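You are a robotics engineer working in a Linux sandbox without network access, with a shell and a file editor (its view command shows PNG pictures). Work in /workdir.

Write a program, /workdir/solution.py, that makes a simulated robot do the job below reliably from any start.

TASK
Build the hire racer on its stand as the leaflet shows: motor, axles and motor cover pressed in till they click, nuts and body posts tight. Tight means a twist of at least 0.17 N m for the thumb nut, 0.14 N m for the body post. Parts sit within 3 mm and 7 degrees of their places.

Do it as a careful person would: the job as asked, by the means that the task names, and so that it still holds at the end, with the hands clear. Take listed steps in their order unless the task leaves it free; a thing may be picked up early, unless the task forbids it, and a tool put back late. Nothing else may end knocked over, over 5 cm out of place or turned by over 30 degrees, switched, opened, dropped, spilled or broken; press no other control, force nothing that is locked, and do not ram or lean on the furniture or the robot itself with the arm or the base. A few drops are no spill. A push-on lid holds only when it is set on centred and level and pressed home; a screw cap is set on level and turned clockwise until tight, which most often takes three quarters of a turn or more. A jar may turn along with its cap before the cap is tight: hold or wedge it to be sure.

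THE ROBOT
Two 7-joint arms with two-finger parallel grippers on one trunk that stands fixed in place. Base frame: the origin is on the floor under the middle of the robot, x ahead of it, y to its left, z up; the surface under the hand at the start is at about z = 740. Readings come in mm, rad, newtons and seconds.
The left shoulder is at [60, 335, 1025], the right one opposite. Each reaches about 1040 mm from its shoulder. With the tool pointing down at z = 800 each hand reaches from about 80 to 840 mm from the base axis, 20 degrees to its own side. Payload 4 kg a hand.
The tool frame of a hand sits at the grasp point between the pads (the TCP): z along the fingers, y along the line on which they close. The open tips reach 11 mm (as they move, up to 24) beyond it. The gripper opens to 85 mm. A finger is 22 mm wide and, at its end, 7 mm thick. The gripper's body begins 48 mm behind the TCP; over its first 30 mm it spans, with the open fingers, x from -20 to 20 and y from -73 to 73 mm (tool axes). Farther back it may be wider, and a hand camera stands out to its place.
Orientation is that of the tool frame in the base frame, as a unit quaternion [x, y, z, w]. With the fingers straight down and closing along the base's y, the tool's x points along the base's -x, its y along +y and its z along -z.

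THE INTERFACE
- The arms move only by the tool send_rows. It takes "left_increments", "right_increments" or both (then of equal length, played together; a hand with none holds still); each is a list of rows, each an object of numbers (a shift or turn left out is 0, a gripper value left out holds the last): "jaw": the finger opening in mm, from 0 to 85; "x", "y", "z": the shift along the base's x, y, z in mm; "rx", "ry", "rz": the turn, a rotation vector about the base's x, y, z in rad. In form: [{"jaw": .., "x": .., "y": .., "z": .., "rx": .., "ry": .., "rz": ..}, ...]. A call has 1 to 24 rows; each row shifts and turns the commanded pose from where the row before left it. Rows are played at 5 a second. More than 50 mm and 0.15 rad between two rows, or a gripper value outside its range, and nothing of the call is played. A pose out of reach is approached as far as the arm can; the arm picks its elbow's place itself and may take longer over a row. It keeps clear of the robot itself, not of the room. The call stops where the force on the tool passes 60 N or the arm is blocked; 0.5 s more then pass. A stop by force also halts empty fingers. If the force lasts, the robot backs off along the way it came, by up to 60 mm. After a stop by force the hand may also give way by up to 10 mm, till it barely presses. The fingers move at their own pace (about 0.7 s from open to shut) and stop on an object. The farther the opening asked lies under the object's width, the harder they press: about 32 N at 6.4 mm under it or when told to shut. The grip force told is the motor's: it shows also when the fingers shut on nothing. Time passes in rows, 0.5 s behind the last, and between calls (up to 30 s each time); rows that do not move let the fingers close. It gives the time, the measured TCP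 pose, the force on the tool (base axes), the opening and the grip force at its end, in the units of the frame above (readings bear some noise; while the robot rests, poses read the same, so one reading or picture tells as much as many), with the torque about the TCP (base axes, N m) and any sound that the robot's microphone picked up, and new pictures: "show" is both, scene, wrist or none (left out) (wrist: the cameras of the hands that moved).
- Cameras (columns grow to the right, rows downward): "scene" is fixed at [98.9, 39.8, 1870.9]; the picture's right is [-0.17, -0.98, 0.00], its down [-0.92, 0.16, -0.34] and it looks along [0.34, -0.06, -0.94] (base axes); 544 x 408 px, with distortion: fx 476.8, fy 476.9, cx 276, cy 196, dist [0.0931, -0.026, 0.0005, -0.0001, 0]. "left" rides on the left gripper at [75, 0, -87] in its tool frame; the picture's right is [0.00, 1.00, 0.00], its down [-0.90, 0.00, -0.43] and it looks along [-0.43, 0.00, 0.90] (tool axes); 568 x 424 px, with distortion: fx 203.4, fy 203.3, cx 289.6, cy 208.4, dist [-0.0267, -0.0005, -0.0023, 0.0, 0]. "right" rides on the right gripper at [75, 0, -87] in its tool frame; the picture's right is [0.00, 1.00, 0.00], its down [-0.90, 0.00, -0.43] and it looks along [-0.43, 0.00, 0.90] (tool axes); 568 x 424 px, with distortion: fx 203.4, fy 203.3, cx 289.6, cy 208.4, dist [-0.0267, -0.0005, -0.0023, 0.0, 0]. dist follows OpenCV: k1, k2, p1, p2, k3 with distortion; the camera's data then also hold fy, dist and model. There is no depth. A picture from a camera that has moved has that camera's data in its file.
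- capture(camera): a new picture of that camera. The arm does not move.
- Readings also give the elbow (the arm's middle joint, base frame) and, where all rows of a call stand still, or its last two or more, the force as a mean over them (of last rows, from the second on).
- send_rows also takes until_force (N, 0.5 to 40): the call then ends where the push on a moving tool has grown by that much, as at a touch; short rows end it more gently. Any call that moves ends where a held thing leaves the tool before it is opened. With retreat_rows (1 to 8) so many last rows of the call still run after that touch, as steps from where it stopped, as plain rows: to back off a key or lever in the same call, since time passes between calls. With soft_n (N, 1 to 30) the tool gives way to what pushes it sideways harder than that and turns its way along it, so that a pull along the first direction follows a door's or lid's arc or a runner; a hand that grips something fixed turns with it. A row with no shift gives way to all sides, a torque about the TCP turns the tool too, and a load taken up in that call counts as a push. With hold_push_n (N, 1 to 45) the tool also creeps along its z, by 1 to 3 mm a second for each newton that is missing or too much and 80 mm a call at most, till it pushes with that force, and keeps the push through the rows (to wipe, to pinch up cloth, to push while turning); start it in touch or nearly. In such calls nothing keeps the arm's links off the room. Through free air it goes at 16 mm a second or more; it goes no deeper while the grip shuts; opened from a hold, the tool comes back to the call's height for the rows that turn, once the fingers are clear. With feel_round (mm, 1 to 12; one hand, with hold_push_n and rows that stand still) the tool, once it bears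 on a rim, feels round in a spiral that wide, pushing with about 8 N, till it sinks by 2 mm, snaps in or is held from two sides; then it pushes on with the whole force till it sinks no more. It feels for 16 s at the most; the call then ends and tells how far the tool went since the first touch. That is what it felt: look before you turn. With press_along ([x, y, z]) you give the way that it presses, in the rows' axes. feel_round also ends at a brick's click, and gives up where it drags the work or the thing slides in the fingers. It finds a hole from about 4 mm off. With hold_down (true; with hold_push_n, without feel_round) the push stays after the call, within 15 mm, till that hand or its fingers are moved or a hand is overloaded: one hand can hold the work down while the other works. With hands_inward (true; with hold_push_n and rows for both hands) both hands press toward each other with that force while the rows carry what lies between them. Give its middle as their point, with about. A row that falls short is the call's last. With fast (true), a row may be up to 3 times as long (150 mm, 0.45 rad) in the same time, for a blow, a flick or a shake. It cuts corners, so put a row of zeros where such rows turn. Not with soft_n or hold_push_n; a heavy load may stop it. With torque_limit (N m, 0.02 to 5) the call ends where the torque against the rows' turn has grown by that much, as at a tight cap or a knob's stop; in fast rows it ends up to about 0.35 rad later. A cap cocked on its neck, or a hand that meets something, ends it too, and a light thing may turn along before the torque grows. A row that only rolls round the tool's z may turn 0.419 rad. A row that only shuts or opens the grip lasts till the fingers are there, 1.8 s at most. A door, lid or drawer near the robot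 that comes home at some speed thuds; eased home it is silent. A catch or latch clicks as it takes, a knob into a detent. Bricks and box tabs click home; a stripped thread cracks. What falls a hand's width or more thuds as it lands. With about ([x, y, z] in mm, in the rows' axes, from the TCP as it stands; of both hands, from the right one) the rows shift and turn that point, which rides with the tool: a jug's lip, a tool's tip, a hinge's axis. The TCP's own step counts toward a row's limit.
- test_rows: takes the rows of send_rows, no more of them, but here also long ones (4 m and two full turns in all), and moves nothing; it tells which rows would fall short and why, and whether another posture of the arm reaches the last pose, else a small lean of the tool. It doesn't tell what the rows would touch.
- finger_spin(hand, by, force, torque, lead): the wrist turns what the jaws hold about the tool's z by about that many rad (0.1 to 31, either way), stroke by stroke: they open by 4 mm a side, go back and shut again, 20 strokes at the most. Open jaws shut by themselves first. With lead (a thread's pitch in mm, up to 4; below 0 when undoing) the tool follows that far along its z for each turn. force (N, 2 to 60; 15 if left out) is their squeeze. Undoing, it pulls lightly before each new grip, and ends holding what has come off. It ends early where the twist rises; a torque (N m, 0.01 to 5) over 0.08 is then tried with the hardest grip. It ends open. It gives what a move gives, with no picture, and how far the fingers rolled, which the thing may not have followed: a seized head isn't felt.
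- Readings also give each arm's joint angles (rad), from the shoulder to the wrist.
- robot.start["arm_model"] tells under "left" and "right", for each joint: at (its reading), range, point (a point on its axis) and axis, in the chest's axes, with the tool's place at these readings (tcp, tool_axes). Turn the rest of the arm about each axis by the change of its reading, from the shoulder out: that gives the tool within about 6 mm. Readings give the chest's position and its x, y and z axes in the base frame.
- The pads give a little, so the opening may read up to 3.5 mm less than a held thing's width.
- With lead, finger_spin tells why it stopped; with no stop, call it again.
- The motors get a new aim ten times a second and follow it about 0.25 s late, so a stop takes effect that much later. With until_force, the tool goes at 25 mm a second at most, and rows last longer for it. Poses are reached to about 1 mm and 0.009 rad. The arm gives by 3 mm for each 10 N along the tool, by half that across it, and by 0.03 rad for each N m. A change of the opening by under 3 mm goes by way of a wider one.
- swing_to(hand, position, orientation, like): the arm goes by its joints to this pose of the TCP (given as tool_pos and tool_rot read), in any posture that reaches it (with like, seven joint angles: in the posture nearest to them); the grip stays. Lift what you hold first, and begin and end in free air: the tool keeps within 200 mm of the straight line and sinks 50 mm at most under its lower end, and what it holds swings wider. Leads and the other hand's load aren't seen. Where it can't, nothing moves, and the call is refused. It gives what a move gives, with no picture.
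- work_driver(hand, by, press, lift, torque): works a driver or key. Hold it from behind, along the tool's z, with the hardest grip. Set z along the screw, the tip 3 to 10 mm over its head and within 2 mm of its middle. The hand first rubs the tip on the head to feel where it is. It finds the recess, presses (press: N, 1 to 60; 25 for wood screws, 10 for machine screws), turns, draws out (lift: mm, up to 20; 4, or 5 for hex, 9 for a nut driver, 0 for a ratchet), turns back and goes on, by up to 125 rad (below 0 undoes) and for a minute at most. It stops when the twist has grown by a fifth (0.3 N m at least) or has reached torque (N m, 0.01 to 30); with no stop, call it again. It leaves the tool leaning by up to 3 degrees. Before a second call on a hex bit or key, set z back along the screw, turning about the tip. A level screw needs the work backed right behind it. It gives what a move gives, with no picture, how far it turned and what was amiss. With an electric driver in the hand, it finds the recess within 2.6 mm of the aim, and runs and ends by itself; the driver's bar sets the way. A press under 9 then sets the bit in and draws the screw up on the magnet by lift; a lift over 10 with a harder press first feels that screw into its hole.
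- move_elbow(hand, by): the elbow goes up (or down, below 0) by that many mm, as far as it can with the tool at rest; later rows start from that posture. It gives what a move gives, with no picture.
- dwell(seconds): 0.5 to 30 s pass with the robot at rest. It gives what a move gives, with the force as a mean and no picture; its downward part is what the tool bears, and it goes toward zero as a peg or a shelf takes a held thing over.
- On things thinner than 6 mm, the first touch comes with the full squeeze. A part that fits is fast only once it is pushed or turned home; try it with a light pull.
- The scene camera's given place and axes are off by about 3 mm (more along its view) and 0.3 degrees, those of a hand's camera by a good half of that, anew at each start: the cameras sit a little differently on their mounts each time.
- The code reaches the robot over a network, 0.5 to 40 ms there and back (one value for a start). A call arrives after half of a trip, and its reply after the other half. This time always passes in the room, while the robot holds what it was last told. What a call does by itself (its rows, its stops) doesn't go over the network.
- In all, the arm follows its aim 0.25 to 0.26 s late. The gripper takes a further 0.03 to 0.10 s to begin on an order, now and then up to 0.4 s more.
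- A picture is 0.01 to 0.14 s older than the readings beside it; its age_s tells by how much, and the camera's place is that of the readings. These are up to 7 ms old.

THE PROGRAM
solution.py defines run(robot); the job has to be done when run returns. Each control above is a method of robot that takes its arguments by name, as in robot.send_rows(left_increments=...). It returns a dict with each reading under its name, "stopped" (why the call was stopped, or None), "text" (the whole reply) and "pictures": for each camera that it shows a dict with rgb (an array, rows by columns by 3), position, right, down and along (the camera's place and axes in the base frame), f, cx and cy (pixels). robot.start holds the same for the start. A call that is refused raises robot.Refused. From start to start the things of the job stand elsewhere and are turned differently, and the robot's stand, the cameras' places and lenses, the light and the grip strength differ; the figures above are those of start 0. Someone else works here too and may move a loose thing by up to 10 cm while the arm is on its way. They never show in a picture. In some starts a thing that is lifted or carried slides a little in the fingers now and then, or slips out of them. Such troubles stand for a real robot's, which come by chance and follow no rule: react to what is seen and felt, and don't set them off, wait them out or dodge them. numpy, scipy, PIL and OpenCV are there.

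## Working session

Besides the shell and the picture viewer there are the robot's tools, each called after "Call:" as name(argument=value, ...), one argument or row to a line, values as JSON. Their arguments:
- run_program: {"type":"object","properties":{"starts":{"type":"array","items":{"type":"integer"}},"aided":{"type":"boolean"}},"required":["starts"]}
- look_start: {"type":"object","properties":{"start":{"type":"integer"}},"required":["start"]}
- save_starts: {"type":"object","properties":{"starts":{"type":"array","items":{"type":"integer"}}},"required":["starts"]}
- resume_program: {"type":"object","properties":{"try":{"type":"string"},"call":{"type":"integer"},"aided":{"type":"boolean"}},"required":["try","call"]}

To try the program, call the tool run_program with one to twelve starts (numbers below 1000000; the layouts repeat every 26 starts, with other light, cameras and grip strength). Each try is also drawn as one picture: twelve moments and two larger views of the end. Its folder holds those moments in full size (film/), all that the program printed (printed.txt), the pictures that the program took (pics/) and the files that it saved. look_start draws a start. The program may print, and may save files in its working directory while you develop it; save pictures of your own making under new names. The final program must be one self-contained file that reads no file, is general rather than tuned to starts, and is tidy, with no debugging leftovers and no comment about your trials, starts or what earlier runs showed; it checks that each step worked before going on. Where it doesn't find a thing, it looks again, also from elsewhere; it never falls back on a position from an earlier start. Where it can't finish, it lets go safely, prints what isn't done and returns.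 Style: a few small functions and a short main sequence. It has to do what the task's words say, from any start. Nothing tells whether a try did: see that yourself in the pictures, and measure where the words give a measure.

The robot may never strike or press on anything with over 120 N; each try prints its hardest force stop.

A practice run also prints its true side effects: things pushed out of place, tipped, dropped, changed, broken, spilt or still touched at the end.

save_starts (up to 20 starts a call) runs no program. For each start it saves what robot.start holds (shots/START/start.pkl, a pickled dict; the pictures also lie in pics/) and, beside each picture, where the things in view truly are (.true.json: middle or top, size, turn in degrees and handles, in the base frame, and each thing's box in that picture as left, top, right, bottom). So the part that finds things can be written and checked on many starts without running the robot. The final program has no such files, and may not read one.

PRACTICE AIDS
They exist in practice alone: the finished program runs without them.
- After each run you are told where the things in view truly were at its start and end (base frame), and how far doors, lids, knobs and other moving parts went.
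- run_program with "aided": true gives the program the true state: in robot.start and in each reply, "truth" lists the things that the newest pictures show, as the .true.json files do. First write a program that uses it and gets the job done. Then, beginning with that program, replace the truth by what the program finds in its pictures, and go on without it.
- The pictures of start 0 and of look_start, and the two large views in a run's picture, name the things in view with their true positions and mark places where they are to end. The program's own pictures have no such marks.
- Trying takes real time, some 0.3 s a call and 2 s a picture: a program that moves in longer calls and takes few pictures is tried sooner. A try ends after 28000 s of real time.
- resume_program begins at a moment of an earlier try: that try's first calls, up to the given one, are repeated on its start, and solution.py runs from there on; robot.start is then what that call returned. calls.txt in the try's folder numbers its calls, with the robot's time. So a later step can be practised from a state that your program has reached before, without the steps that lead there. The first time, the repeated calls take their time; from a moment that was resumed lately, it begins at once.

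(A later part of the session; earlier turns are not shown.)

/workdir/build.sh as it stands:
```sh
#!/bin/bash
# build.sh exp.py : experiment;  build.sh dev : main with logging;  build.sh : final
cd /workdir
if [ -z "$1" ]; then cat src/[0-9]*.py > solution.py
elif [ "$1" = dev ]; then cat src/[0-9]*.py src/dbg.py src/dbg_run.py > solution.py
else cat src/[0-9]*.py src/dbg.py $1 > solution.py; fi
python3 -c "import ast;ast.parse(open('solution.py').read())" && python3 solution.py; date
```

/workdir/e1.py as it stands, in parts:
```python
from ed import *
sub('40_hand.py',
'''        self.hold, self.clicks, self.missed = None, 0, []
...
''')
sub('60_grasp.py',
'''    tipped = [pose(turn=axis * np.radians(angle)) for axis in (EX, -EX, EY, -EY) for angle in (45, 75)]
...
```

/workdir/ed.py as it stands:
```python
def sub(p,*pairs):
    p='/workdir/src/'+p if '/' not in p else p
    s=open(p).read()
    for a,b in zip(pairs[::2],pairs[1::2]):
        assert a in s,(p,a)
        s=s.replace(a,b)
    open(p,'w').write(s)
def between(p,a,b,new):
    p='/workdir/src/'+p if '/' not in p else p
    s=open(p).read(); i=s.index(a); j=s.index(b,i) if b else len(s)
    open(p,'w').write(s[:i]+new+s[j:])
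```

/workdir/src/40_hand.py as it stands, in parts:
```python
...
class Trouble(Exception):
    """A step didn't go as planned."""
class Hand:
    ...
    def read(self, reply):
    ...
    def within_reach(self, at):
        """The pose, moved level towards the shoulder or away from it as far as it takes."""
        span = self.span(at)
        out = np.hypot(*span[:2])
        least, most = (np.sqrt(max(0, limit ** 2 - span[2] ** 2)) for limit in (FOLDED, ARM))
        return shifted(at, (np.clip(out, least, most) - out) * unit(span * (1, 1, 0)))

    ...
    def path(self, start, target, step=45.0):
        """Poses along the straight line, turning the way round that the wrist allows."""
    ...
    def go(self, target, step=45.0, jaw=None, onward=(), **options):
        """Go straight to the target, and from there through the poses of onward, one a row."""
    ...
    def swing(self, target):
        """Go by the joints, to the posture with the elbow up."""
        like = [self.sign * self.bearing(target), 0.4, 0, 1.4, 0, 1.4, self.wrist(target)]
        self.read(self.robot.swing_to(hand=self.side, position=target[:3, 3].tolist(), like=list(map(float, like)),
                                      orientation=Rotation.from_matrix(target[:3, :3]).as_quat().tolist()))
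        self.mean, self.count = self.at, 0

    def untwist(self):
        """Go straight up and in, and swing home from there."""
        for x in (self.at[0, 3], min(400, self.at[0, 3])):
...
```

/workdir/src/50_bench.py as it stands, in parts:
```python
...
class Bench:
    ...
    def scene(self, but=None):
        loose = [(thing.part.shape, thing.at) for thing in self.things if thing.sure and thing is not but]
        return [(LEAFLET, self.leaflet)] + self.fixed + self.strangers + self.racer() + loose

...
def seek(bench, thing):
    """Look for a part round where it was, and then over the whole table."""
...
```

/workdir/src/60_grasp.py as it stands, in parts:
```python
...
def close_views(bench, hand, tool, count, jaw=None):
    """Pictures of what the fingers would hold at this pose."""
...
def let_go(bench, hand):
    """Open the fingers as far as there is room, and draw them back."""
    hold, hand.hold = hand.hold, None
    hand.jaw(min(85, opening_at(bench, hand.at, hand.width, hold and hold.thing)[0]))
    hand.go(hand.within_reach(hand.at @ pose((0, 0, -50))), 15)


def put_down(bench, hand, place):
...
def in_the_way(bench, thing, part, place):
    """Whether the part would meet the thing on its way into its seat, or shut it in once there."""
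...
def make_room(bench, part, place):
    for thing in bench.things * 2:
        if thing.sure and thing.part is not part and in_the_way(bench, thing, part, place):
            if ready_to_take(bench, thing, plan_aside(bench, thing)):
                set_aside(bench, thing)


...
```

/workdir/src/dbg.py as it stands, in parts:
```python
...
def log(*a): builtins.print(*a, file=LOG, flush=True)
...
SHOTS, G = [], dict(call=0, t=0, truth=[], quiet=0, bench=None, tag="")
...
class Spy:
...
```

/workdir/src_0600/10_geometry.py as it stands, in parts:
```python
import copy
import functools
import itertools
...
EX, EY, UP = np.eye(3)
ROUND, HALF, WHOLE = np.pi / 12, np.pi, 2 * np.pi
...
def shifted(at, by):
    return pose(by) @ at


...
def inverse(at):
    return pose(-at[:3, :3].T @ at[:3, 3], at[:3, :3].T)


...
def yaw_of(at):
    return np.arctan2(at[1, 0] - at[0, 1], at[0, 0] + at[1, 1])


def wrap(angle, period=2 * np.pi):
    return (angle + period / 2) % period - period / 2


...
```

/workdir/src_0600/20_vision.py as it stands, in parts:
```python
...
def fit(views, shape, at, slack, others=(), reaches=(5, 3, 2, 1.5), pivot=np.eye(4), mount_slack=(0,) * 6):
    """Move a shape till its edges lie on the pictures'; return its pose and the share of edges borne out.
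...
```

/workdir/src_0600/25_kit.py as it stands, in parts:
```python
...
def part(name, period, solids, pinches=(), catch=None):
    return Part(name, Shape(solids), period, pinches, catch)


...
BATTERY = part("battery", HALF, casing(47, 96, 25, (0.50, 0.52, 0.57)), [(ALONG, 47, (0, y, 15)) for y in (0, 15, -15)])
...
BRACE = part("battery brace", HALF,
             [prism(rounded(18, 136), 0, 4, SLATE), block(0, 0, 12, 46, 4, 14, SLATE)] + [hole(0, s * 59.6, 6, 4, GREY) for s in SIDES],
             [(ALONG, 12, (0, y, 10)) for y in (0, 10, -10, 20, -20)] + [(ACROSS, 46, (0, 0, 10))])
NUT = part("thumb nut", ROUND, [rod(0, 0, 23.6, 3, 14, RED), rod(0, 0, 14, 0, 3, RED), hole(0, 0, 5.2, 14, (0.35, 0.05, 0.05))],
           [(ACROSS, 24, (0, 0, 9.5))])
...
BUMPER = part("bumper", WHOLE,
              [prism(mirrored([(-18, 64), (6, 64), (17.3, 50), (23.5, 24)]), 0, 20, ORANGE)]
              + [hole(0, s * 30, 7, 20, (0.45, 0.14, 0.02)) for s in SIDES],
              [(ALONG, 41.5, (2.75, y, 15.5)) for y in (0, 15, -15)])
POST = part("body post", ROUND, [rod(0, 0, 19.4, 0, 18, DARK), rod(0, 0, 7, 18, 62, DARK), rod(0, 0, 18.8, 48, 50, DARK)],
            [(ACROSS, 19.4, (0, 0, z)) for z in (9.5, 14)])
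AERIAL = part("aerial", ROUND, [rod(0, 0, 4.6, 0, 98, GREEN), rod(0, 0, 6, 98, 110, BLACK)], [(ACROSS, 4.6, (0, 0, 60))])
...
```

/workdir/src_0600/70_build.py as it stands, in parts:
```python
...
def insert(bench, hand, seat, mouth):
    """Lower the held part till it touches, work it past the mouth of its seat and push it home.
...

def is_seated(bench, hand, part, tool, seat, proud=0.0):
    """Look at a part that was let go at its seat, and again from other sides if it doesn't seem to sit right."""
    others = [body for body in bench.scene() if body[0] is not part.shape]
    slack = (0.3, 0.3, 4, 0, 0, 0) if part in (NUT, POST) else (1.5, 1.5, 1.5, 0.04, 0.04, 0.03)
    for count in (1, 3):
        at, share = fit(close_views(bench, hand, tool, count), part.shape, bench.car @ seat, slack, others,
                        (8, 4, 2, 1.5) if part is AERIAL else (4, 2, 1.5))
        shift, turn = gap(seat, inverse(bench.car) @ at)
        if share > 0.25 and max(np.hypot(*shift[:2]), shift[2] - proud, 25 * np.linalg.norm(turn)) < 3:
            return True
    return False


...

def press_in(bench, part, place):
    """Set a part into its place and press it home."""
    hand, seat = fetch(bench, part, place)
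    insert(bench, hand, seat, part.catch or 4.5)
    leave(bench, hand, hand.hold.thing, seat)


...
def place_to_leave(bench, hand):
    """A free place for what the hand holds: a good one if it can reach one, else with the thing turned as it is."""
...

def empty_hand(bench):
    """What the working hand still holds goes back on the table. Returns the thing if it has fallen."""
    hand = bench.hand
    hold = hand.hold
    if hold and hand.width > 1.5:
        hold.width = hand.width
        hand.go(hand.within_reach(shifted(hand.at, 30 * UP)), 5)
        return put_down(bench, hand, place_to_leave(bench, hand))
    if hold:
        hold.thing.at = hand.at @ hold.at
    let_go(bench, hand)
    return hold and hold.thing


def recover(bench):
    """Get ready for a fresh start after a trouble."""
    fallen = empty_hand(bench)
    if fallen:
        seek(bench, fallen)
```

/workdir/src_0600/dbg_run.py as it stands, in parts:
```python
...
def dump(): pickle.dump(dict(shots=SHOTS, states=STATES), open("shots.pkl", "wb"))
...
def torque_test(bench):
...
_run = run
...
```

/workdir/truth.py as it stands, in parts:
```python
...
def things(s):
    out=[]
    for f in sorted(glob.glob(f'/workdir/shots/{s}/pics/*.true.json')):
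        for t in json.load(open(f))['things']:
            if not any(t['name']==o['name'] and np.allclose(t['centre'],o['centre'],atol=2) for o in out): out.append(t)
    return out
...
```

```bash
cd /workdir && cp -r src src_0700 && cat > /tmp/e.py <<'EOF'
import sys; sys.path.insert(0,'/workdir')
from ed import *
sub('10_geometry.py','import copy\n','''"""Build the hire racer on its stand.

The hand cameras survey the table, and a model of each part is fitted to the pictures. Then, step by step as in the
leaflet, a part is looked at from close by, picked up, set into its place by sight and touch, and checked.
"""
import copy
''')
sub('40_hand.py','''        self.read(self.robot.swing_to(hand=self.side, position=target[:3, 3].tolist(), like=list(map(float, like)),
                                      orientation=Rotation.from_matrix(target[:3, :3]).as_quat().tolist()))
''','''        try:
            self.read(self.robot.swing_to(hand=self.side, position=target[:3, 3].tolist(), like=list(map(float, like)),
                                          orientation=Rotation.from_matrix(target[:3, :3]).as_quat().tolist()))
        except self.robot.Refused as refusal:
            raise Trouble(f"the {self.side} arm can't swing there: {refusal}")
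''')
between('70_build.py','def is_seated','def press_in','''def sits(bench, part, at, seat, proud):
    """Whether a part at this pose is in its seat, or at most proud above it."""
    off = inverse(bench.car @ seat) @ at
    turn = np.hypot(np.hypot(*off[:2, 2]), wrap(yaw_of(off), part.period) * (part.period != ROUND))
    return max(np.hypot(*off[:2, 3]), off[2, 3] - proud, 25 * turn) < 3


def is_seated(bench, hand, part, tool, seat, proud=0.0):
    """Look at a part that was let go at its seat, and again from other sides if it doesn't seem to sit right."""
    others = [body for body in bench.scene() if body[0] is not part.shape]
    slack = (0.3, 0.3, 4, 0, 0, 0) if part in (NUT, POST) else (1.5, 1.5, 1.5, 0.04, 0.04, 0.03)
    for count in (1, 3):
        at, share = fit(close_views(bench, hand, tool, count), part.shape, bench.car @ seat, slack, others,
                        (8, 4, 2, 1.5) if part is AERIAL else (4, 2, 1.5))
        if share > 0.25 and sits(bench, part, at, seat, proud):
            return True
    return False


def leave(bench, hand, thing, seat, proud=0.0):
    """Let go of a part at its seat, make sure that it sits there, and note it as built."""
    tool, thing.at = hand.at, bench.car @ seat
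    if thing.part is BUMPER:  # or the finger behind it would open against the front axle
        hand.go(shifted(tool, 2 * bench.car[:3, 0]))
    let_go(bench, hand)
    thing.sure = True
    if not (thing.part.catch and hand.clicks > 0 or is_seated(bench, hand, thing.part, tool, seat, proud)):
        seek(bench, thing)
        if not sits(bench, thing.part, thing.at, seat, proud):
            raise Trouble(f"the {thing.part.name} doesn't sit right")
    hand.clicks -= bool(thing.part.catch)
    bench.things.remove(thing)
    bench.built.append((thing.part.shape, seat))


''')
between('70_build.py','def empty_hand','def recover','''def empty_hand(bench):
    """What the working hand still holds goes back on the table, unless it sticks. Returns the thing if it has to be sought."""
    hand = bench.hand
    hold, was = hand.hold, hand.at
    if hold and hand.width > 1.5:
        hold.width = hand.width
        if not hand.go(hand.within_reach(shifted(was, 30 * UP)), 5, until_force=8):
            return put_down(bench, hand, place_to_leave(bench, hand))
        hand.go(shifted(was, -3 * UP), 2, until_force=20)
    if hold:
        hold.thing.at = hand.at @ hold.at
    let_go(bench, hand)
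    return hold and hold.thing


''')
sub('60_grasp.py','''        if thing.sure and thing.part is not part and in_the_way(bench, thing, part, place):''',
'''        if thing.sure and (thing.part is not part or part in (NUT, POST)) and in_the_way(bench, thing, part, place):''')
EOF
python3 /tmp/e.py && cat src/20_vision.py src/30_search.py
```

```text
# ---------------------------------------------------------------- pictures

MOUNT = pose((75, 0, -87), np.array([(0, 1, 0), (-0.9026, 0, -0.4305), (-0.4305, 0, 0.9026)]).T)


def tone(colour):
    """Brightness and two colour differences, on a log scale."""
    return np.float32(np.log(np.asarray(colour) + 0.1) @ np.array([(1 / 3,) * 3, (0.707, 0, -0.707), (-0.408, 0.816, -0.408)]).T)


def likeness(tones, colour):
    """From 0 to 1, with more allowance for shade than for glare."""
    wanted = tone(colour)
    off = tones - wanted
    spread = 0.04 + 0.3 * np.hypot(wanted[..., 1], wanted[..., 2])
    return np.exp(-0.5 * (np.maximum(off[..., 0] / 0.3, off[..., 0] / -0.45) ** 2 + (off[..., 1:] ** 2).sum(-1) / spread ** 2))


class View:
    """A picture with its camera's pose; cover lists the (shape, pose) of the fingers in it."""

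    def __init__(self, picture, tool, mount, cover):
        rgb = np.asarray(picture["rgb"], np.float32)
        white = np.median(rgb[rgb.sum(2) >= np.percentile(rgb.sum(2), 80)], 0)
        self.rgb, self.tones = rgb * (white.mean() / white), tone(rgb / white)
        self.tool, self.at, self.cover = tool, tool @ mount, cover
        self.lens = np.array([(picture["f"], 0, picture["cx"]), (0, picture["fy"], picture["cy"]), (0, 0, 1)])
        self.dist = np.array(picture["dist"], float)

    def render(self, scene):
        """For each pixel, the distance and the colour of these (shape, pose)."""
        height, width = self.rgb.shape[:2]
        pixels = np.stack(np.meshgrid(np.arange(0.5, width, 2), np.arange(0.5, height, 2)), -1)
        return [cv2.resize(values.reshape(*pixels.shape[:2], -1), (width, height), interpolation=cv2.INTER_NEAREST)
                for values in cast(scene, self.at[:3, 3], self.rays(pixels))[:2]]

    def covered(self, scene):
        """Which pixels show these (shape, pose)."""
        return cv2.dilate(np.uint8(np.isfinite(self.render(scene)[0])), np.ones((3, 3))) > 0

    def project(self, points, at=None):
        local = apply(inverse(self.at if at is None else at), points)
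        x, y = np.clip(local[:, :2] / np.maximum(local[:, 2:], 1e-3), -2.2, 2.2).T
        k1, k2, p1, p2 = self.dist[:4]
        r2 = x * x + y * y
        radial = 1 + k1 * r2 + k2 * r2 * r2
        bent = np.c_[x * radial + 2 * p1 * x * y + p2 * (r2 + 2 * x * x),
                     y * radial + 2 * p2 * x * y + p1 * (r2 + 2 * y * y)]
        return bent * np.diag(self.lens)[:2] + self.lens[:2, 2]

    def rays(self, pixels):
        flat = cv2.undistortPoints(np.asarray(pixels, float).reshape(-1, 1, 2), self.lens, self.dist)[:, 0]
        return unit(np.c_[flat, np.ones(len(flat))]) @ self.at[:3, :3].T

    def holds(self, pixels, margin=2):
        height, width = self.rgb.shape[:2]
        return ((pixels > margin) & (pixels < (width - 1 - margin, height - 1 - margin))).all(-1)

    def sample(self, pixels):
        pixels = pixels.astype(np.float32)
        return cv2.remap(self.rgb, pixels[..., 0], pixels[..., 1], cv2.INTER_CUBIC, borderMode=cv2.BORDER_REPLICATE)


# ---------------------------------------------------------------- fitting shapes to edges

def telling_step(a, b):
    """The direction in colour that tells b from a. Where their hues differ, shade on the greyer one is left out."""
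    grey = unit(np.where((a.std(1) / a.mean(1) < b.std(1) / b.mean(1))[:, None], a, b))
    shade = ((b - a) * grey).sum(1, keepdims=True) * grey
    hue = np.linalg.norm(b - a - shade, axis=1, keepdims=True)
    return unit(b - a - shade * np.clip((hue - 0.08) / 0.1, 0, 0.85))


def visible_edges(view, shape, at, others):
    """The shape's edge points that show: indices, pixels, normals, and the colour step across each."""
    eye = view.at[:3, 3]
    facing = ((apply(inverse(at), eye) - shape.points)[:, None] * shape.faces).sum(2) > 0
    sharp = (shape.faces[:, 0] * shape.faces[:, 1]).sum(1) < 0.7
    index = np.flatnonzero(((facing[:, 0] != facing[:, 1]) | (facing.all(1) & sharp)) & np.isfinite(shape.marks[:, 0]))
    index = index[view.holds(view.project(apply(at, shape.points[index])), 4)]
    if not len(index):
        return index, np.zeros((0, 2)), np.zeros((0, 2)), np.zeros((0, 3))
    points = apply(at, shape.points[index])
    pixels = view.project(points)
    along = view.project(points + 0.2 * shape.tangents[index] @ at[:3, :3].T) - pixels
    normals = unit(along[:, ::-1] * (1, -1) + 1e-9)
    rays = view.rays(np.concatenate([pixels + side * normals for side in (-1.8, -0.3, 0.3, 1.8)]))
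    distance, colour, met = cast([(shape, at), *others, *view.cover], eye, rays)
    distance, colour, met = distance.reshape(4, -1), colour.reshape(4, -1, 3), met.reshape(4, -1)
    range_ = np.linalg.norm(points - eye, axis=1)
    size = np.linalg.norm(colour[2] - colour[1], axis=1)
    plain = np.maximum(np.linalg.norm(colour[0] - colour[1], axis=1), np.linalg.norm(colour[3] - colour[2], axis=1))
    keep = ((distance[1:3].min(0) > range_ - 2.5) & (met[1:3] == 0).any(0) & (size > 0.08) & (plain < 0.5 * size)
            & (np.linalg.norm(along, axis=1) * range_ > 12) & (met <= len(others)).all(0))
    return index[keep], view.project(apply(at, shape.marks[index[keep]])), normals[keep], telling_step(*colour[1:3, keep])


def match_edges(view, shape, at, others, reach):
    """Seek each visible edge point across its edge: indices, pixels found, normals and strengths (0 to 1)."""
    index, pixels, normals, step = visible_edges(view, shape, at, others)
    if not len(index):
        return index, pixels, normals, np.zeros(0)
    offsets = np.arange(-reach - 1.5, reach + 1.51, 0.5)
    line = pixels[:, None] + offsets[:, None] * normals[:, None]
    along = normals[:, None, ::-1] * (1, -1)
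    profile = sum(view.sample(line + side * along) for side in (-1, 0, 1)) / 3
    light = np.maximum(profile, 0) ** 2.2
    contrast, slope = (((p[:, 4:] - p[:, :-4]) * step[:, None]).sum(2) for p in (profile, light))
    contrast, offsets = contrast / (profile.max((1, 2))[:, None] + 25), offsets[2:-2]
    peak = (slope[:, 1:-1] >= slope[:, :-2]) & (slope[:, 1:-1] > slope[:, 2:])
    best = (contrast[:, 1:-1] * peak * np.exp(-0.5 * (offsets[1:-1] / reach) ** 2)).argmax(1) + 1
    row = np.arange(len(index))
    before, top, after = (slope[row, best + k] for k in (-1, 0, 1))
    found = offsets[best] + 0.25 * np.clip((after - before) / np.maximum(2 * top - before - after, 1e-6), -2, 2)
    strength = np.clip((contrast[row, best] - 0.03) / 0.12, 0, 1) * peak[row, best - 1]
    return index, pixels + found[:, None] * normals, normals, strength


def solve(residuals, so_far, scale):
    """The robust least-squares step for a nearly linear problem whose unknowns have unit priors."""
    step, prior = np.zeros(len(so_far)), np.eye(len(so_far))
    start = residuals(step)
    slopes = np.array([(residuals(axis * 1e-3) - start) / 1e-3 for axis in prior]).T
    for width in scale * np.array([3, 2, 1.4, 1, 1, 1]):
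        weighted = slopes / (1 + ((start + slopes @ step) / width) ** 2)[:, None]
        step = -np.linalg.solve(weighted.T @ slopes + prior, weighted.T @ start + so_far)
    return step


def fit(views, shape, at, slack, others=(), reaches=(5, 3, 2, 1.5), pivot=np.eye(4), mount_slack=(0,) * 6):
    """Move a shape till its edges lie on the pictures'; return its pose and the share of edges borne out.

    slack is how far it may go along and round the axes of pivot, mount_slack the same for the views' camera.
    """
    slack = np.r_[slack, mount_slack]
    free = np.flatnonzero(slack)
    so_far, share = np.zeros(len(free)), 0.0

    def changes(step):
        twist = np.zeros(12)
        twist[free] = step * slack[free]
        return pivot @ pose(twist[:3], twist[3:6]) @ inverse(pivot), pose(twist[6:9], twist[9:])

    for reach in reaches:
        matches = [match_edges(view, shape, at, others, reach) for view in views]
        strength = np.concatenate([np.zeros(0)] + [match[3] for match in matches])
        if (strength > 0.3).sum() < 8:
            return at, 0.0

        def residuals(step):
            move, adjust = changes(step)
            return np.concatenate([
                ((view.project(apply(at @ move, shape.marks[index]), view.at @ adjust) - pixels) * normals).sum(1)
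                for view, (index, pixels, normals, _) in zip(views, matches)]) * strength

        step = solve(residuals, so_far, reach / 5)
        share = np.mean((strength > 0.3) & (np.abs(residuals(step)) < 0.9 * strength))
        move, adjust = changes(step)
        at, so_far = at @ move, so_far + step
        for view in views:
            view.at = view.at @ adjust
    return at, share


def as_seen(view, shape, at, others):
    """A copy of the shape with its marks where this picture shows its edges."""
    index, pixels, _, strength = match_edges(view, shape, at, others, 2.5)
    index, pixels, eye = index[strength > 0.3], pixels[strength > 0.3], view.at[:3, 3]
    seen = copy.copy(shape)
    seen.marks = np.full_like(shape.points, np.nan)
    if len(index):
        range_ = np.linalg.norm(apply(at, shape.points[index]) - eye, axis=1, keepdims=True)
        seen.marks[index] = apply(inverse(at), eye + view.rays(pixels) * range_)
    return seen


# ---------------------------------------------------------------- finding things

CELL = 3.0
BARE = (0.9, 0.9, 0.9)


def flattened(part, at):
    """The nearest pose in which the part lies flat on the table, or the aerial stands in its rack."""
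    axis = at[:3, np.abs(at[2, :3]).argmax()]
    turn = np.cross(axis * np.sign(axis[2]), UP)
    at = pose(at[:3, 3], pose(turn=turn / np.sinc(np.arccos(min(1, abs(axis[2]))) / np.pi))[:3, :3] @ at[:3, :3])
    ground = TABLE + (PLANK if part is AERIAL and at[2, 2] > 0.9 else 0)
    return shifted(at, UP * (ground - lowest([(part.shape, at)])))


def ways_to_lie(part):
    """The right way up, on its sides, and upside down, as far as these differ."""
    turns = [0 * EY, EY / 2, EX / 2, -EX / 2, -EY / 2, EY]
    if part in (MOTOR, REAR_AXLE):
        turns = [0 * EY, EX / 2, -EX / 2]
    elif part.period == ROUND:
        turns = [EY / 2] if part is AERIAL else [0 * EY, EY / 2, EY]
    return [flattened(part, pose(turn=turn * np.pi)) for turn in turns]


def refine(views, part, at, others):
    """Fit a part where it lies flat or, if that puts it against something or far from this pose, propped up."""
    def fitted(start, rise, tilt):
        turn = 0.0 if part.period == ROUND and abs(start[2, 2]) > 0.7 else 0.1
        return fit(views, part.shape, start, (5, 5, rise, tilt, tilt, turn), others, pivot=pose(part.shape.middle, start[:3, :3].T))

    def off_flat(at):
        rise, tilt = gap(flattened(part, at), at)
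        return rise[2] > 3 or np.linalg.norm(tilt) > 0.15

    flat, share = fitted(flattened(part, at), 0, 0.03 * (part is AERIAL))
    touches = part in KIT and part is not AERIAL and clearance([(part.shape, flat)], others, 2) < 2
    starts = [at] + [shifted(flat, UP * height) for height in (PLANK / 2, PLANK, DECK)] if touches else [at] if off_flat(at) else []
    propped, better = max((fitted(start, 4, 0.2) for start in starts), key=lambda found: found[1], default=(flat, share))
    return (propped, better) if better > share + 0.05 and off_flat(propped) else (flat, share)


def stencils(shape, rest):
    """The shape from above: for each colour and height, a plus where that colour is and a minus round it."""
    half = int((np.linalg.norm(apply(rest, shape.corners)[:, :2], axis=1).max() + 12) / CELL)
    colours = np.zeros((2 * half + 1, 2 * half + 1, 3))
    slices = {}
    for solid in sorted((s.moved(rest) for s in shape.solids), key=lambda s: s.corners[:, 2].max()):
        mask = np.zeros((8 * half + 4, 8 * half + 4), np.uint8)
        outline = cv2.convexHull(np.int32(np.round((solid.corners[:, 1::-1] / CELL + half) * 4 + 1.5)))
        mask = cv2.resize(cv2.fillConvexPoly(mask, outline, 255), colours.shape[:2], interpolation=cv2.INTER_AREA) > 140
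        colours[mask] = solid.colour
        bottom, top = solid.corners[:, 2].min(), solid.corners[:, 2].max()
        for z in np.arange(top - min(6, (top - bottom) / 4), bottom, -25):
            key = tuple(solid.colour), 4 * round(z / 4)
            slices[key] = slices.get(key, False) | mask
    found = {}
    for (colour, z), mask in slices.items():
        same = (colours == colour).all(2)
        inside = np.uint8(mask & same)
        away = cv2.distanceTransform(1 - inside, cv2.DIST_L2, 3)
        ring = (away > 1.5) & (away < 3.5) & ~same
        if inside.sum() > 0.02 * colours.any(2).sum() and ring.any():
            weight = np.sqrt(inside.sum()) * (1 - likeness(tone(BARE), colour))
            rim = inside * (cv2.distanceTransform(inside, cv2.DIST_L2, 3) < 3.5)
            found[colour, z] = weight, np.float32(rim / rim.sum() - ring / ring.sum())
    total = sum(weight for weight, _ in found.values())
    return {key: stencil * weight / total for key, (weight, stencil) in found.items()}


class Chart:
    """Pictures laid over a patch of the table. What is known already is blanked out of them."""

    def __init__(self, views, low, high):
        self.views, self.known = views, []
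        self.grid = np.stack(np.meshgrid(*(np.arange(a, b, CELL) for a, b in zip(low, high)), indexing="ij"), -1)
        self.blank = [view.covered(view.cover) for view in views]

    def explain(self, scene):
        self.known += scene
        self.blank = [blank | view.covered(scene) for view, blank in zip(self.views, self.blank)]

    def cells(self, z):
        return np.c_[self.grid.reshape(-1, 2), np.full(self.grid[..., 0].size, z)]

    def sight(self, points):
        """For each picture, the tones at these points and how well it sees them."""
        for view, blank in zip(self.views, self.blank):
            pixels = view.project(points)
            shown = view.holds(pixels)
            columns, rows = np.int32(pixels * shown[:, None] + 0.5).T
            steep = unit(view.at[:3, 3] - points)[:, 2]
            yield view.tones[rows, columns], shown * ~blank[rows, columns] * steep ** 2

    def layer(self, colour, z, unlike=False):
        """How much each cell looks like (or unlike) the colour at that height."""
        total, weights = 0.0, 0.1
        for tones, weight in self.sight(self.cells(z)):
            total, weights = total + weight * abs(unlike - likeness(tones, colour)), weights + weight
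        return np.float32(total / weights).reshape(self.grid.shape[:2])

    def guesses(self, shape, rest, yaws, count):
        """The likeliest poses of the shape, each with its score."""
        layers = [(self.layer(*key), stencil) for key, stencil in stencils(shape, rest).items()]
        middle = (np.array(layers[0][1].shape) - 1) / 2
        peaks = []
        for yaw in yaws:
            turn = cv2.getRotationMatrix2D(tuple(middle), np.degrees(yaw), 1)
            score = sum(cv2.filter2D(layer, -1, cv2.warpAffine(stencil, turn, stencil.shape), borderType=cv2.BORDER_CONSTANT)
                        for layer, stencil in layers)
            top = (score == cv2.dilate(score, np.ones((7, 7)))) & (score > max(0.05, 0.4 * score.max()))
            peaks += [(value, *spot, yaw) for value, spot in zip(score[top], self.grid[top])]
        kept = []
        for value, x, y, yaw in sorted(peaks, reverse=True):
            if len(kept) < count and all(np.hypot(x - a, y - b) > 15 or abs(wrap(yaw - c)) > 0.6 for _, a, b, c in kept):
                kept.append((value, x, y, yaw))
        return [(value, level(x, y, 0, yaw) @ rest) for value, x, y, yaw in kept]

    def table_round(self, point):
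        """The table top as a shape: on each side of the point, the nearest long line along which the shade changes."""
        def edge(offsets, steps):
            outside = offsets > 150
            return offsets[outside & (steps >= min(0.05, steps[outside].max()))].min()

        size = self.grid.shape[:2]
        total, weights = 0.0, 0.02
        for tones, weight in self.sight(self.cells(TABLE)):
            weight = cv2.erode(weight.reshape(size), np.ones((5, 5)))
            total, weights = total + weight * np.array(np.gradient(cv2.blur(tones[:, 0].reshape(size), (3, 3)))), weights + weight
        x, y = self.grid[:, 0, 0] - point[0], self.grid[0, :, 1] - point[1]
        along_x, along_y = np.abs(total / weights)
        along_x, along_y = np.median(along_x[:, abs(y) < 550], 1), np.percentile(along_y[abs(x) < 220], 20, 0)
        near, far, right, left = -edge(-x, along_x), edge(x, along_x), -edge(-y, along_y), edge(y, along_y)
        return Shape([prism(point[:2] + [(near, right), (far, right), (far, left), (near, left)], TABLE - 1, TABLE, BARE)], 100)

    def blank_outside(self, table):
        self.blank = [blank | ~view.covered([(table, np.eye(4))]) for view, blank in zip(self.views, self.blank)]

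    def strangers(self):
        """Whatever else stands on the table, as blocks to keep off."""
        strange = cv2.morphologyEx(np.uint8(self.layer(BARE, TABLE, unlike=True) > 0.85), cv2.MORPH_OPEN, np.ones((9, 9)))
        count, patches = cv2.connectedComponents(strange)
        outlines = (cv2.boxPoints(cv2.minAreaRect(np.float32(self.grid[patches == k]))) for k in range(1, count))
        return [(Shape([prism(outline, TABLE, TABLE + 80, GREY)], 4.0), np.eye(4)) for outline in outlines]

    def candidates(self, part, rests, hints):
        """Lists of (score, pose) to try, one list after the other."""
        yield [(1.0, at) for at in hints]
        for rest in rests:
            yaws = np.arange(0, part.period if abs(rest[2, 2]) > 0.9 else WHOLE, min(ROUND, 6 / part.shape.radius + 0.04))
            yield self.guesses(part.shape, rest, yaws, 8)

    def locate(self, part, rests, hints=()):
        """The part's pose, or None. It takes better proof that a part has fallen over than that it stands."""
        best, found, found_share = 0.0, None, 0.0
        for candidates in self.candidates(part, rests, hints):
            for score, at in candidates:
                if found_share < 0.5 or score > 0.6 * best / found_share ** 2:
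                    at, share = refine(self.best_views(part.shape, at), part, at, self.known)
                    share -= 0.15 * (at[2, 2] < 0.7)
                    if share > 0.3 and share ** 2 * score > best:
                        best, found, found_share = share ** 2 * score, at, share
            if found_share > 0.5:
                break
        return found

    def best_views(self, shape, at, count=4):
        points = apply(at, shape.points[::len(shape.points) // 60])
        worth = [weight.mean() / np.linalg.norm(view.at[:3, 3] - at[:3, 3])
                 for view, (_, weight) in zip(self.views, self.sight(points))]
        return [self.views[index] for index in np.argsort(worth)[::-1][:count] if worth[index] > 0]


def sheet_print(chart, foot, across):
    """The print on a sheet that leans back from this foot: how well the pictures agree on it, and its shade."""
    y, up = np.meshgrid(across, np.arange(15.0, 220, 6))
    total = squares = count = 0
    for tones, weight in chart.sight(apply(foot, np.c_[up.ravel() * np.sin(LEAN), y.ravel(), up.ravel() * np.cos(LEAN)])):
        seen = np.float32(weight > 0).reshape(y.shape)
        shade = tones[:, 0].reshape(y.shape) * seen
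        shade = seen * (shade - cv2.blur(shade, (7, 7)) / (cv2.blur(seen, (7, 7)) + 1e-3))
        shade /= np.sqrt(cv2.blur(shade ** 2, (7, 7)) + 0.01)
        total, squares, count = total + shade, squares + shade ** 2, count + seen
    return ((total ** 2 - squares) / np.maximum(count * (count - 1), 2)).mean(0), (total / np.maximum(count, 1)).mean(0)


def find_leaflet(chart):
    """The leaflet's pose: its plane by agreement of the pictures, its middle by the lines between its panels."""
    def trial(x, yaw):
        across = np.arange(-560.0, 561, 6)
        agreement = np.convolve(np.minimum(sheet_print(chart, level(x, 0, TABLE, yaw), across)[0], 0.35), np.ones(67), "same")
        return agreement.max(), x, yaw, across[agreement.argmax()]

    _, x, yaw, _ = max(trial(x, yaw) for x in range(500, 940, 8) for yaw in np.radians(np.arange(-12, 13, 3)))
    _, x, yaw, y = max(trial(x + dx, yaw + turn) for dx in range(-6, 7, 3) for turn in np.radians(np.arange(-2, 3)))
    foot, across = level(x, 0, TABLE, yaw) @ pose((0, y, 0)), np.arange(-250.0, 251, 2)
    shade = sheet_print(chart, foot, across)[1]
    y = min(range(-35, 36), key=lambda y: np.interp(y + np.linspace(-202, 202, 6), across, shade).sum())
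    return foot @ pose((0, y, 0))
```

```bash
cd /workdir && cat src/dbg_run.py > exp8.py && cat >> exp8.py <<'EOF'
_persist2 = persist
def persist(bench, action, part, *a):
    if part in (BATTERY, BRACE, NUT, BUMPER, POST): _persist2(bench, action, part, *a)
def run(robot):
    try:
        _run(Spy(robot))
        torque_test(G["bench"])
    except Stop: pass
    except Exception:
        log("CRASH " + traceback.format_exc()); print(traceback.format_exc()[-600:])
    log(f"END t={G['t']:.0f} call {G['call']} cpu {time.process_time():.0f}"); dump()
EOF
./build.sh exp8.py
```

```text
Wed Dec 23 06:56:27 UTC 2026
```

Call:
run_program(
  starts=[211,118,117,65],
  aided=true,
)

```text
start 211: the program ran to its end; ended at 1040 s after 589 calls; force stops 0; side effects: none; picture: runs/027_start211/film.png
truly, at the start (base frame, mm): short battery middle [637.0, 373.0, 752.0], turned 40.0 degrees; steering servo middle [489.0, 260.0, 756.0], turned 159.0 degrees; speed controller middle [420.0, 423.0, 750.0], turned -55.0 degrees; radio receiver middle [845.0, 290.0, 748.0], turned 50.0 degrees; lap transponder middle [576.0, 268.0, 747.0], turned 171.0 degrees; battery brace middle [445.0, 127.0, 747.0], turned 19.0 degrees; foam bumper middle [669.0, 134.0, 750.0], turned 92.0 degrees; aerial tube middle [679.0, -210.0, 803.0], turned -104.0 degrees; electric motor middle [458.0, -230.0, 758.0], turned -64.0 degrees; rear axle middle [479.0, -335.0, 768.0], turned -96.0 degrees; front axle middle [432.0, -27.0, 766.0], turned -16.0 degrees; motor cover middle [667.0, -57.0, 748.0], turned 53.0 degrees; thumb nut middle [762.0, -408.0, 747.0], turned -138.0 degrees; thumb nut middle [546.0, -218.0, 747.0], turned 58.0 degrees; body post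 middle [671.0, -158.0, 771.0], turned 55.0 degrees; body post middle [623.0, -163.0, 771.0], turned 73.0 degrees
truly, at the end (base frame, mm): short battery middle [570.0, -1.0, 785.0], turned 90.0 degrees; steering servo middle [489.0, 260.0, 756.0], turned 159.0 degrees; speed controller middle [420.0, 423.0, 750.0], turned -55.0 degrees; radio receiver middle [845.0, 290.0, 748.0], turned 50.0 degrees; lap transponder middle [576.0, 268.0, 747.0], turned 171.0 degrees; battery brace middle [569.0, -1.0, 805.0], turned -1.0 degrees; foam bumper middle [571.0, 200.0, 783.0], turned 179.0 degrees; aerial tube middle [679.0, -210.0, 803.0], turned -104.0 degrees; electric motor middle [458.0, -230.0, 758.0], turned -64.0 degrees; rear axle middle [479.0, -335.0, 768.0], turned -96.0 degrees; front axle middle [432.0, -27.0, 766.0], turned -16.0 degrees; motor cover middle [667.0, -57.0, 748.0], turned 53.0 degrees; thumb nut middle [629.0, -1.0, 809.0], turned 132.0 degrees; thumb nut middle [510.0, 0.0, 809.0], turned -53.0 degrees; body post middle [541.0, 198.0, 824.0], turned -7.0 degrees; body post middle [601.0, 197.0, 824.0], turned 13.0 degrees
the racer is built

start 118: the program ran to its end; ended at 1141 s after 623 calls; force stops 0; side effects: none; picture: runs/027_start118/film.png
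truly, at the start (base frame, mm): short battery middle [566.0, 172.0, 752.0], turned 127.0 degrees; steering servo middle [496.0, 269.0, 756.0], turned -121.0 degrees; speed controller middle [675.0, 123.0, 750.0], turned -121.0 degrees; radio receiver middle [470.0, 108.0, 748.0], turned -53.0 degrees; lap transponder middle [524.0, -216.0, 747.0], turned 27.0 degrees; battery brace middle [472.0, 5.0, 747.0], turned -139.0 degrees; foam bumper middle [747.0, 242.0, 750.0], turned -140.0 degrees; aerial tube middle [709.0, -343.0, 803.0], turned -90.0 degrees; electric motor middle [498.0, -381.0, 758.0], turned -112.0 degrees; rear axle middle [529.0, -497.0, 768.0], turned -81.0 degrees; front axle middle [462.0, -195.0, 766.0], turned 0.0 degrees; motor cover middle [604.0, -380.0, 748.0], turned -132.0 degrees; thumb nut middle [794.0, -409.0, 747.0], turned 26.0 degrees; thumb nut middle [784.0, -257.0, 747.0], turned -82.0 degrees; body post middle [519.0, -291.0, 771.0], turned 79.0 degrees; body post middle [643.0, -396.0, 751.0], turned -76.0 degrees
truly, at the end (base frame, mm): short battery middle [620.0, -149.0, 785.0], turned 90.0 degrees; steering servo middle [496.0, 269.0, 756.0], turned -121.0 degrees; speed controller middle [675.0, 123.0, 750.0], turned -121.0 degrees; radio receiver middle [470.0, 108.0, 748.0], turned -53.0 degrees; lap transponder middle [524.0, -216.0, 747.0], turned 27.0 degrees; battery brace middle [620.0, -149.0, 805.0], turned 180.0 degrees; foam bumper middle [621.0, 50.0, 783.0], turned 180.0 degrees; aerial tube middle [709.0, -343.0, 803.0], turned -90.0 degrees; electric motor middle [498.0, -381.0, 758.0], turned -112.0 degrees; rear axle middle [529.0, -497.0, 768.0], turned -81.0 degrees; front axle middle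 [462.0, -195.0, 766.0], turned 0.0 degrees; motor cover middle [604.0, -380.0, 748.0], turned -132.0 degrees; thumb nut middle [679.0, -150.0, 809.0], turned 27.0 degrees; thumb nut middle [560.0, -149.0, 809.0], turned -101.0 degrees; body post middle [590.0, 48.0, 824.0], turned -52.0 degrees; body post middle [650.0, 48.0, 824.0], turned -122.0 degrees
the racer is built

start 117: the program ran to its end; ended at 1007 s after 548 calls; force stops 0; side effects: none; picture: runs/027_start117/film.png
truly, at the start (base frame, mm): short battery middle [525.0, 304.0, 752.0], turned -15.0 degrees; steering servo middle [705.0, 255.0, 756.0], turned -12.0 degrees; speed controller middle [607.0, 215.0, 750.0], turned -50.0 degrees; radio receiver middle [579.0, 135.0, 748.0], turned 86.0 degrees; lap transponder middle [618.0, 313.0, 747.0], turned -149.0 degrees; battery brace middle [401.0, 179.0, 747.0], turned 67.0 degrees; foam bumper middle [355.0, 430.0, 750.0], turned -105.0 degrees; aerial tube middle [559.0, -243.0, 803.0], turned -90.0 degrees; electric motor middle [307.0, -284.0, 758.0], turned -80.0 degrees; rear axle middle [411.0, -379.0, 768.0], turned -87.0 degrees; front axle middle [318.0, -129.0, 766.0], turned -12.0 degrees; motor cover middle [427.0, -255.0, 748.0], turned -81.0 degrees; thumb nut middle [676.0, -257.0, 747.0], turned 119.0 degrees; thumb nut middle [478.0, -185.0, 749.0], turned -123.0 degrees; body post middle [599.0, -352.0, 771.0], turned -145.0 degrees; body post middle [422.0, -486.0, 771.0], turned -116.0 degrees
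truly, at the end (base frame, mm): short battery middle [469.0, -50.0, 785.0], turned 90.0 degrees; steering servo middle [705.0, 255.0, 756.0], turned -12.0 degrees; speed controller middle [607.0, 215.0, 750.0], turned -50.0 degrees; radio receiver middle [579.0, 135.0, 748.0], turned 86.0 degrees; lap transponder middle [618.0, 313.0, 747.0], turned -149.0 degrees; battery brace middle [470.0, -51.0, 805.0], turned 179.0 degrees; foam bumper middle [472.0, 151.0, 783.0], turned 179.0 degrees; aerial tube middle [559.0, -243.0, 803.0], turned -90.0 degrees; electric motor middle [307.0, -284.0, 758.0], turned -80.0 degrees; rear axle middle [341.0, -383.0, 768.0], turned -81.0 degrees; front axle middle [318.0, -129.0, 766.0], turned -12.0 degrees; motor cover middle [427.0, -255.0, 748.0], turned -81.0 degrees; thumb nut middle [410.0, -50.0, 809.0], turned 8.0 degrees; thumb nut middle [529.0, -51.0, 809.0], turned -168.0 degrees; body post middle [501.0, 147.0, 824.0], turned 52.0 degrees; body post middle [441.0, 148.0, 824.0], turned -138.0 degrees
the racer is built

start 65: the program ran to its end; ended at 1024 s after 589 calls; force stops 0; side effects: none; picture: runs/027_start65/film.png
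truly, at the start (base frame, mm): short battery middle [525.0, 304.0, 752.0], turned -15.0 degrees; steering servo middle [705.0, 255.0, 756.0], turned -12.0 degrees; speed controller middle [607.0, 215.0, 750.0], turned -50.0 degrees; radio receiver middle [579.0, 135.0, 748.0], turned 86.0 degrees; lap transponder middle [618.0, 313.0, 747.0], turned -149.0 degrees; battery brace middle [401.0, 179.0, 747.0], turned 67.0 degrees; foam bumper middle [355.0, 430.0, 750.0], turned -105.0 degrees; aerial tube middle [559.0, -243.0, 803.0], turned -90.0 degrees; electric motor middle [307.0, -284.0, 758.0], turned -80.0 degrees; rear axle middle [411.0, -379.0, 768.0], turned -87.0 degrees; front axle middle [318.0, -129.0, 766.0], turned -12.0 degrees; motor cover middle [427.0, -255.0, 748.0], turned -81.0 degrees; thumb nut middle [676.0, -257.0, 747.0], turned 119.0 degrees; thumb nut middle [478.0, -185.0, 749.0], turned -123.0 degrees; body post middle [599.0, -352.0, 771.0], turned -145.0 degrees; body post middle [422.0, -486.0, 771.0], turned -116.0 degrees
truly, at the end (base frame, mm): short battery middle [469.0, -51.0, 785.0], turned 90.0 degrees; steering servo middle [705.0, 255.0, 756.0], turned -12.0 degrees; speed controller middle [607.0, 215.0, 750.0], turned -50.0 degrees; radio receiver middle [579.0, 135.0, 748.0], turned 86.0 degrees; lap transponder middle [618.0, 313.0, 747.0], turned -149.0 degrees; battery brace middle [470.0, -51.0, 805.0], turned 179.0 degrees; foam bumper middle [471.0, 150.0, 783.0], turned 180.0 degrees; aerial tube middle [559.0, -243.0, 803.0], turned -90.0 degrees; electric motor middle [307.0, -284.0, 758.0], turned -80.0 degrees; rear axle middle [411.0, -379.0, 768.0], turned -87.0 degrees; front axle middle [318.0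, -129.0, 766.0], turned -12.0 degrees; motor cover middle [427.0, -255.0, 748.0], turned -81.0 degrees; thumb nut middle [410.0, -50.0, 809.0], turned 9.0 degrees; thumb nut middle [529.0, -51.0, 809.0], turned 133.0 degrees; body post middle [501.0, 147.0, 824.0], turned 53.0 degrees; body post middle [441.0, 148.0, 824.0], turned -151.0 degrees
the racer is built
```

```bash
cd /workdir; for s in 211 118 117 65; do echo == $s; grep -E "TROUBLE|TORQUE|CRASH|^END" runs/027_start$s/log.txt | cut -c1-150; grep -E "^STEP|torque_limit" runs/027_start$s/log.txt | awk '/^STEP/{printf "\n%s %s: ", $3,$4; next} {match($0,/torque_limit.: [0-9.]*/); t=substr($0,RSTART+15,5); match($0,/stopped in row [0-9]*/); r=RSTART?substr($0,RSTART+15,RLENGTH-15):"-"; match($0,/ g=[0-9.]*/); printf "%s/%s ", t+0, r}' | grep tighten; done
```

```text
== 211
TORQUE thumb nut (-50, 59.5, 62) turned 0.06 stopped in row 4 (left hand): the torque grew by the amount asked; the commanded pose is now the measured
TORQUE thumb nut (-50, -59.5, 62) turned 0.08 stopped in row 5 (left hand): the torque grew by the amount asked; the commanded pose is now the measure
TORQUE body post (148, 30, 53) turned 0.02 stopped in row 3 (left hand): the torque grew by the amount asked; the commanded pose is now the measured o
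TORQUE body post (148, -30, 53) turned 0.15 stopped in row 9 (left hand): the torque grew by the amount asked; the commanded pose is now the measured 
END t=1040 call 589 cpu 70
tighten thumb: 0.08/- 0.08/- 0.183/- 0.183/23 0.272/- 
tighten thumb: 0.08/- 0.08/- 0.183/- 0.183/- 0.183/20 0.272/- 
tighten thumb: 0.183/17 0.272/- 
tighten thumb: 0.183/7 0.272/- 
tighten body: 0.08/- 0.08/12 0.151/3 0.224/4 
tighten body: 0.08/- 0.08/9 0.151/4 0.224/10 0.18/4 0.18/5 0.15/3 0.15/9 
== 118
TORQUE thumb nut (-50, 59.5, 62) turned 0.36 stopped in row 21 (right hand): the torque grew by the amount asked; the commanded pose is now the measur
TORQUE thumb nut (-50, -59.5, 62) turned 0.10 stopped in row 7 (right hand): the torque grew by the amount asked; the commanded pose is now the measur
TORQUE body post (148, 30, 53) turned 0.27 stopped in row 16 (right hand): the torque grew by the amount asked; the commanded pose is now the measured
TORQUE body post (148, -30, 53) turned 0.01 stopped in row 3 (left hand): the torque grew by the amount asked; the commanded pose is now the measured 
END t=1141 call 623 cpu 103
tighten thumb: 0.08/- 0.08/- 0.183/- 0.183/23 0.272/- 
tighten thumb: 0.08/- 0.08/- 0.183/- 0.183/- 0.183/18 0.272/23 
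tighten thumb: 0.183/5 0.272/8 
tighten thumb: 0.183/2 0.272/13 
tighten body: 0.08/- 0.08/- 0.151/6 0.224/13 
tighten body: 0.08/- 0.08/- 0.151/3 0.224/3 0.18/21 0.18/7 0.15/16 0.15/3 
== 117
TORQUE thumb nut (-50, 59.5, 62) turned 0.30 stopped in row 17 (right hand): the torque grew by the amount asked; the commanded pose is now the measur
TORQUE thumb nut (-50, -59.5, 62) turned 0.10 stopped in row 6 (right hand): the torque grew by the amount asked; the commanded pose is now the measur
TORQUE body post (148, 30, 53) turned 0.16 stopped in row 10 (right hand): the torque grew by the amount asked; the commanded pose is now the measured
TORQUE body post (148, -30, 53) turned 0.00 stopped in row 3 (right hand): the torque grew by the amount asked; the commanded pose is now the measured
END t=1007 call 548 cpu 63
tighten thumb: 0.08/- 0.08/- 0.183/- 0.183/- 0.183/12 0.272/- 
tighten thumb: 0.08/- 0.08/- 0.183/- 0.183/- 0.183/- 0.183/- 0.183/4 0.272/- 
tighten thumb: 0.183/17 0.272/- 
tighten thumb: 0.183/2 0.272/- 
tighten body: 0.08/- 0.08/- 0.151/5 0.224/12 
tighten body: 0.08/- 0.08/- 0.151/3 0.224/6 0.18/17 0.18/6 0.15/10 0.15/3 
== 65
TORQUE thumb nut (-50, 59.5, 62) turned 0.29 stopped in row 16 (right hand): the torque grew by the amount asked; the commanded pose is now the measur
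TORQUE thumb nut (-50, -59.5, 62) turned 0.07 stopped in row 5 (right hand): the torque grew by the amount asked; the commanded pose is now the measur
TORQUE body post (148, 30, 53) turned 0.40 stopped in row 22 (right hand): the torque grew by the amount asked; the commanded pose is now the measured
TORQUE body post (148, -30, 53) turned 0.03 stopped in row 3 (right hand): the torque grew by the amount asked; the commanded pose is now the measured
END t=1024 call 589 cpu 61
tighten thumb: 0.08/- 0.08/14 0.183/- 0.183/- 0.183/- 0.183/- 0.183/23 0.272/- 
tighten thumb: 0.08/- 0.08/- 0.183/- 0.183/- 0.183/- 0.183/9 0.272/- 
tighten thumb: 0.183/17 0.272/- 
tighten thumb: 0.183/3 0.272/- 
tighten body: 0.08/- 0.08/- 0.151/8 0.224/- 
tighten body: 0.08/- 0.08/- 0.151/3 0.224/6 0.18/16 0.18/5 0.15/22 0.15/3 
```

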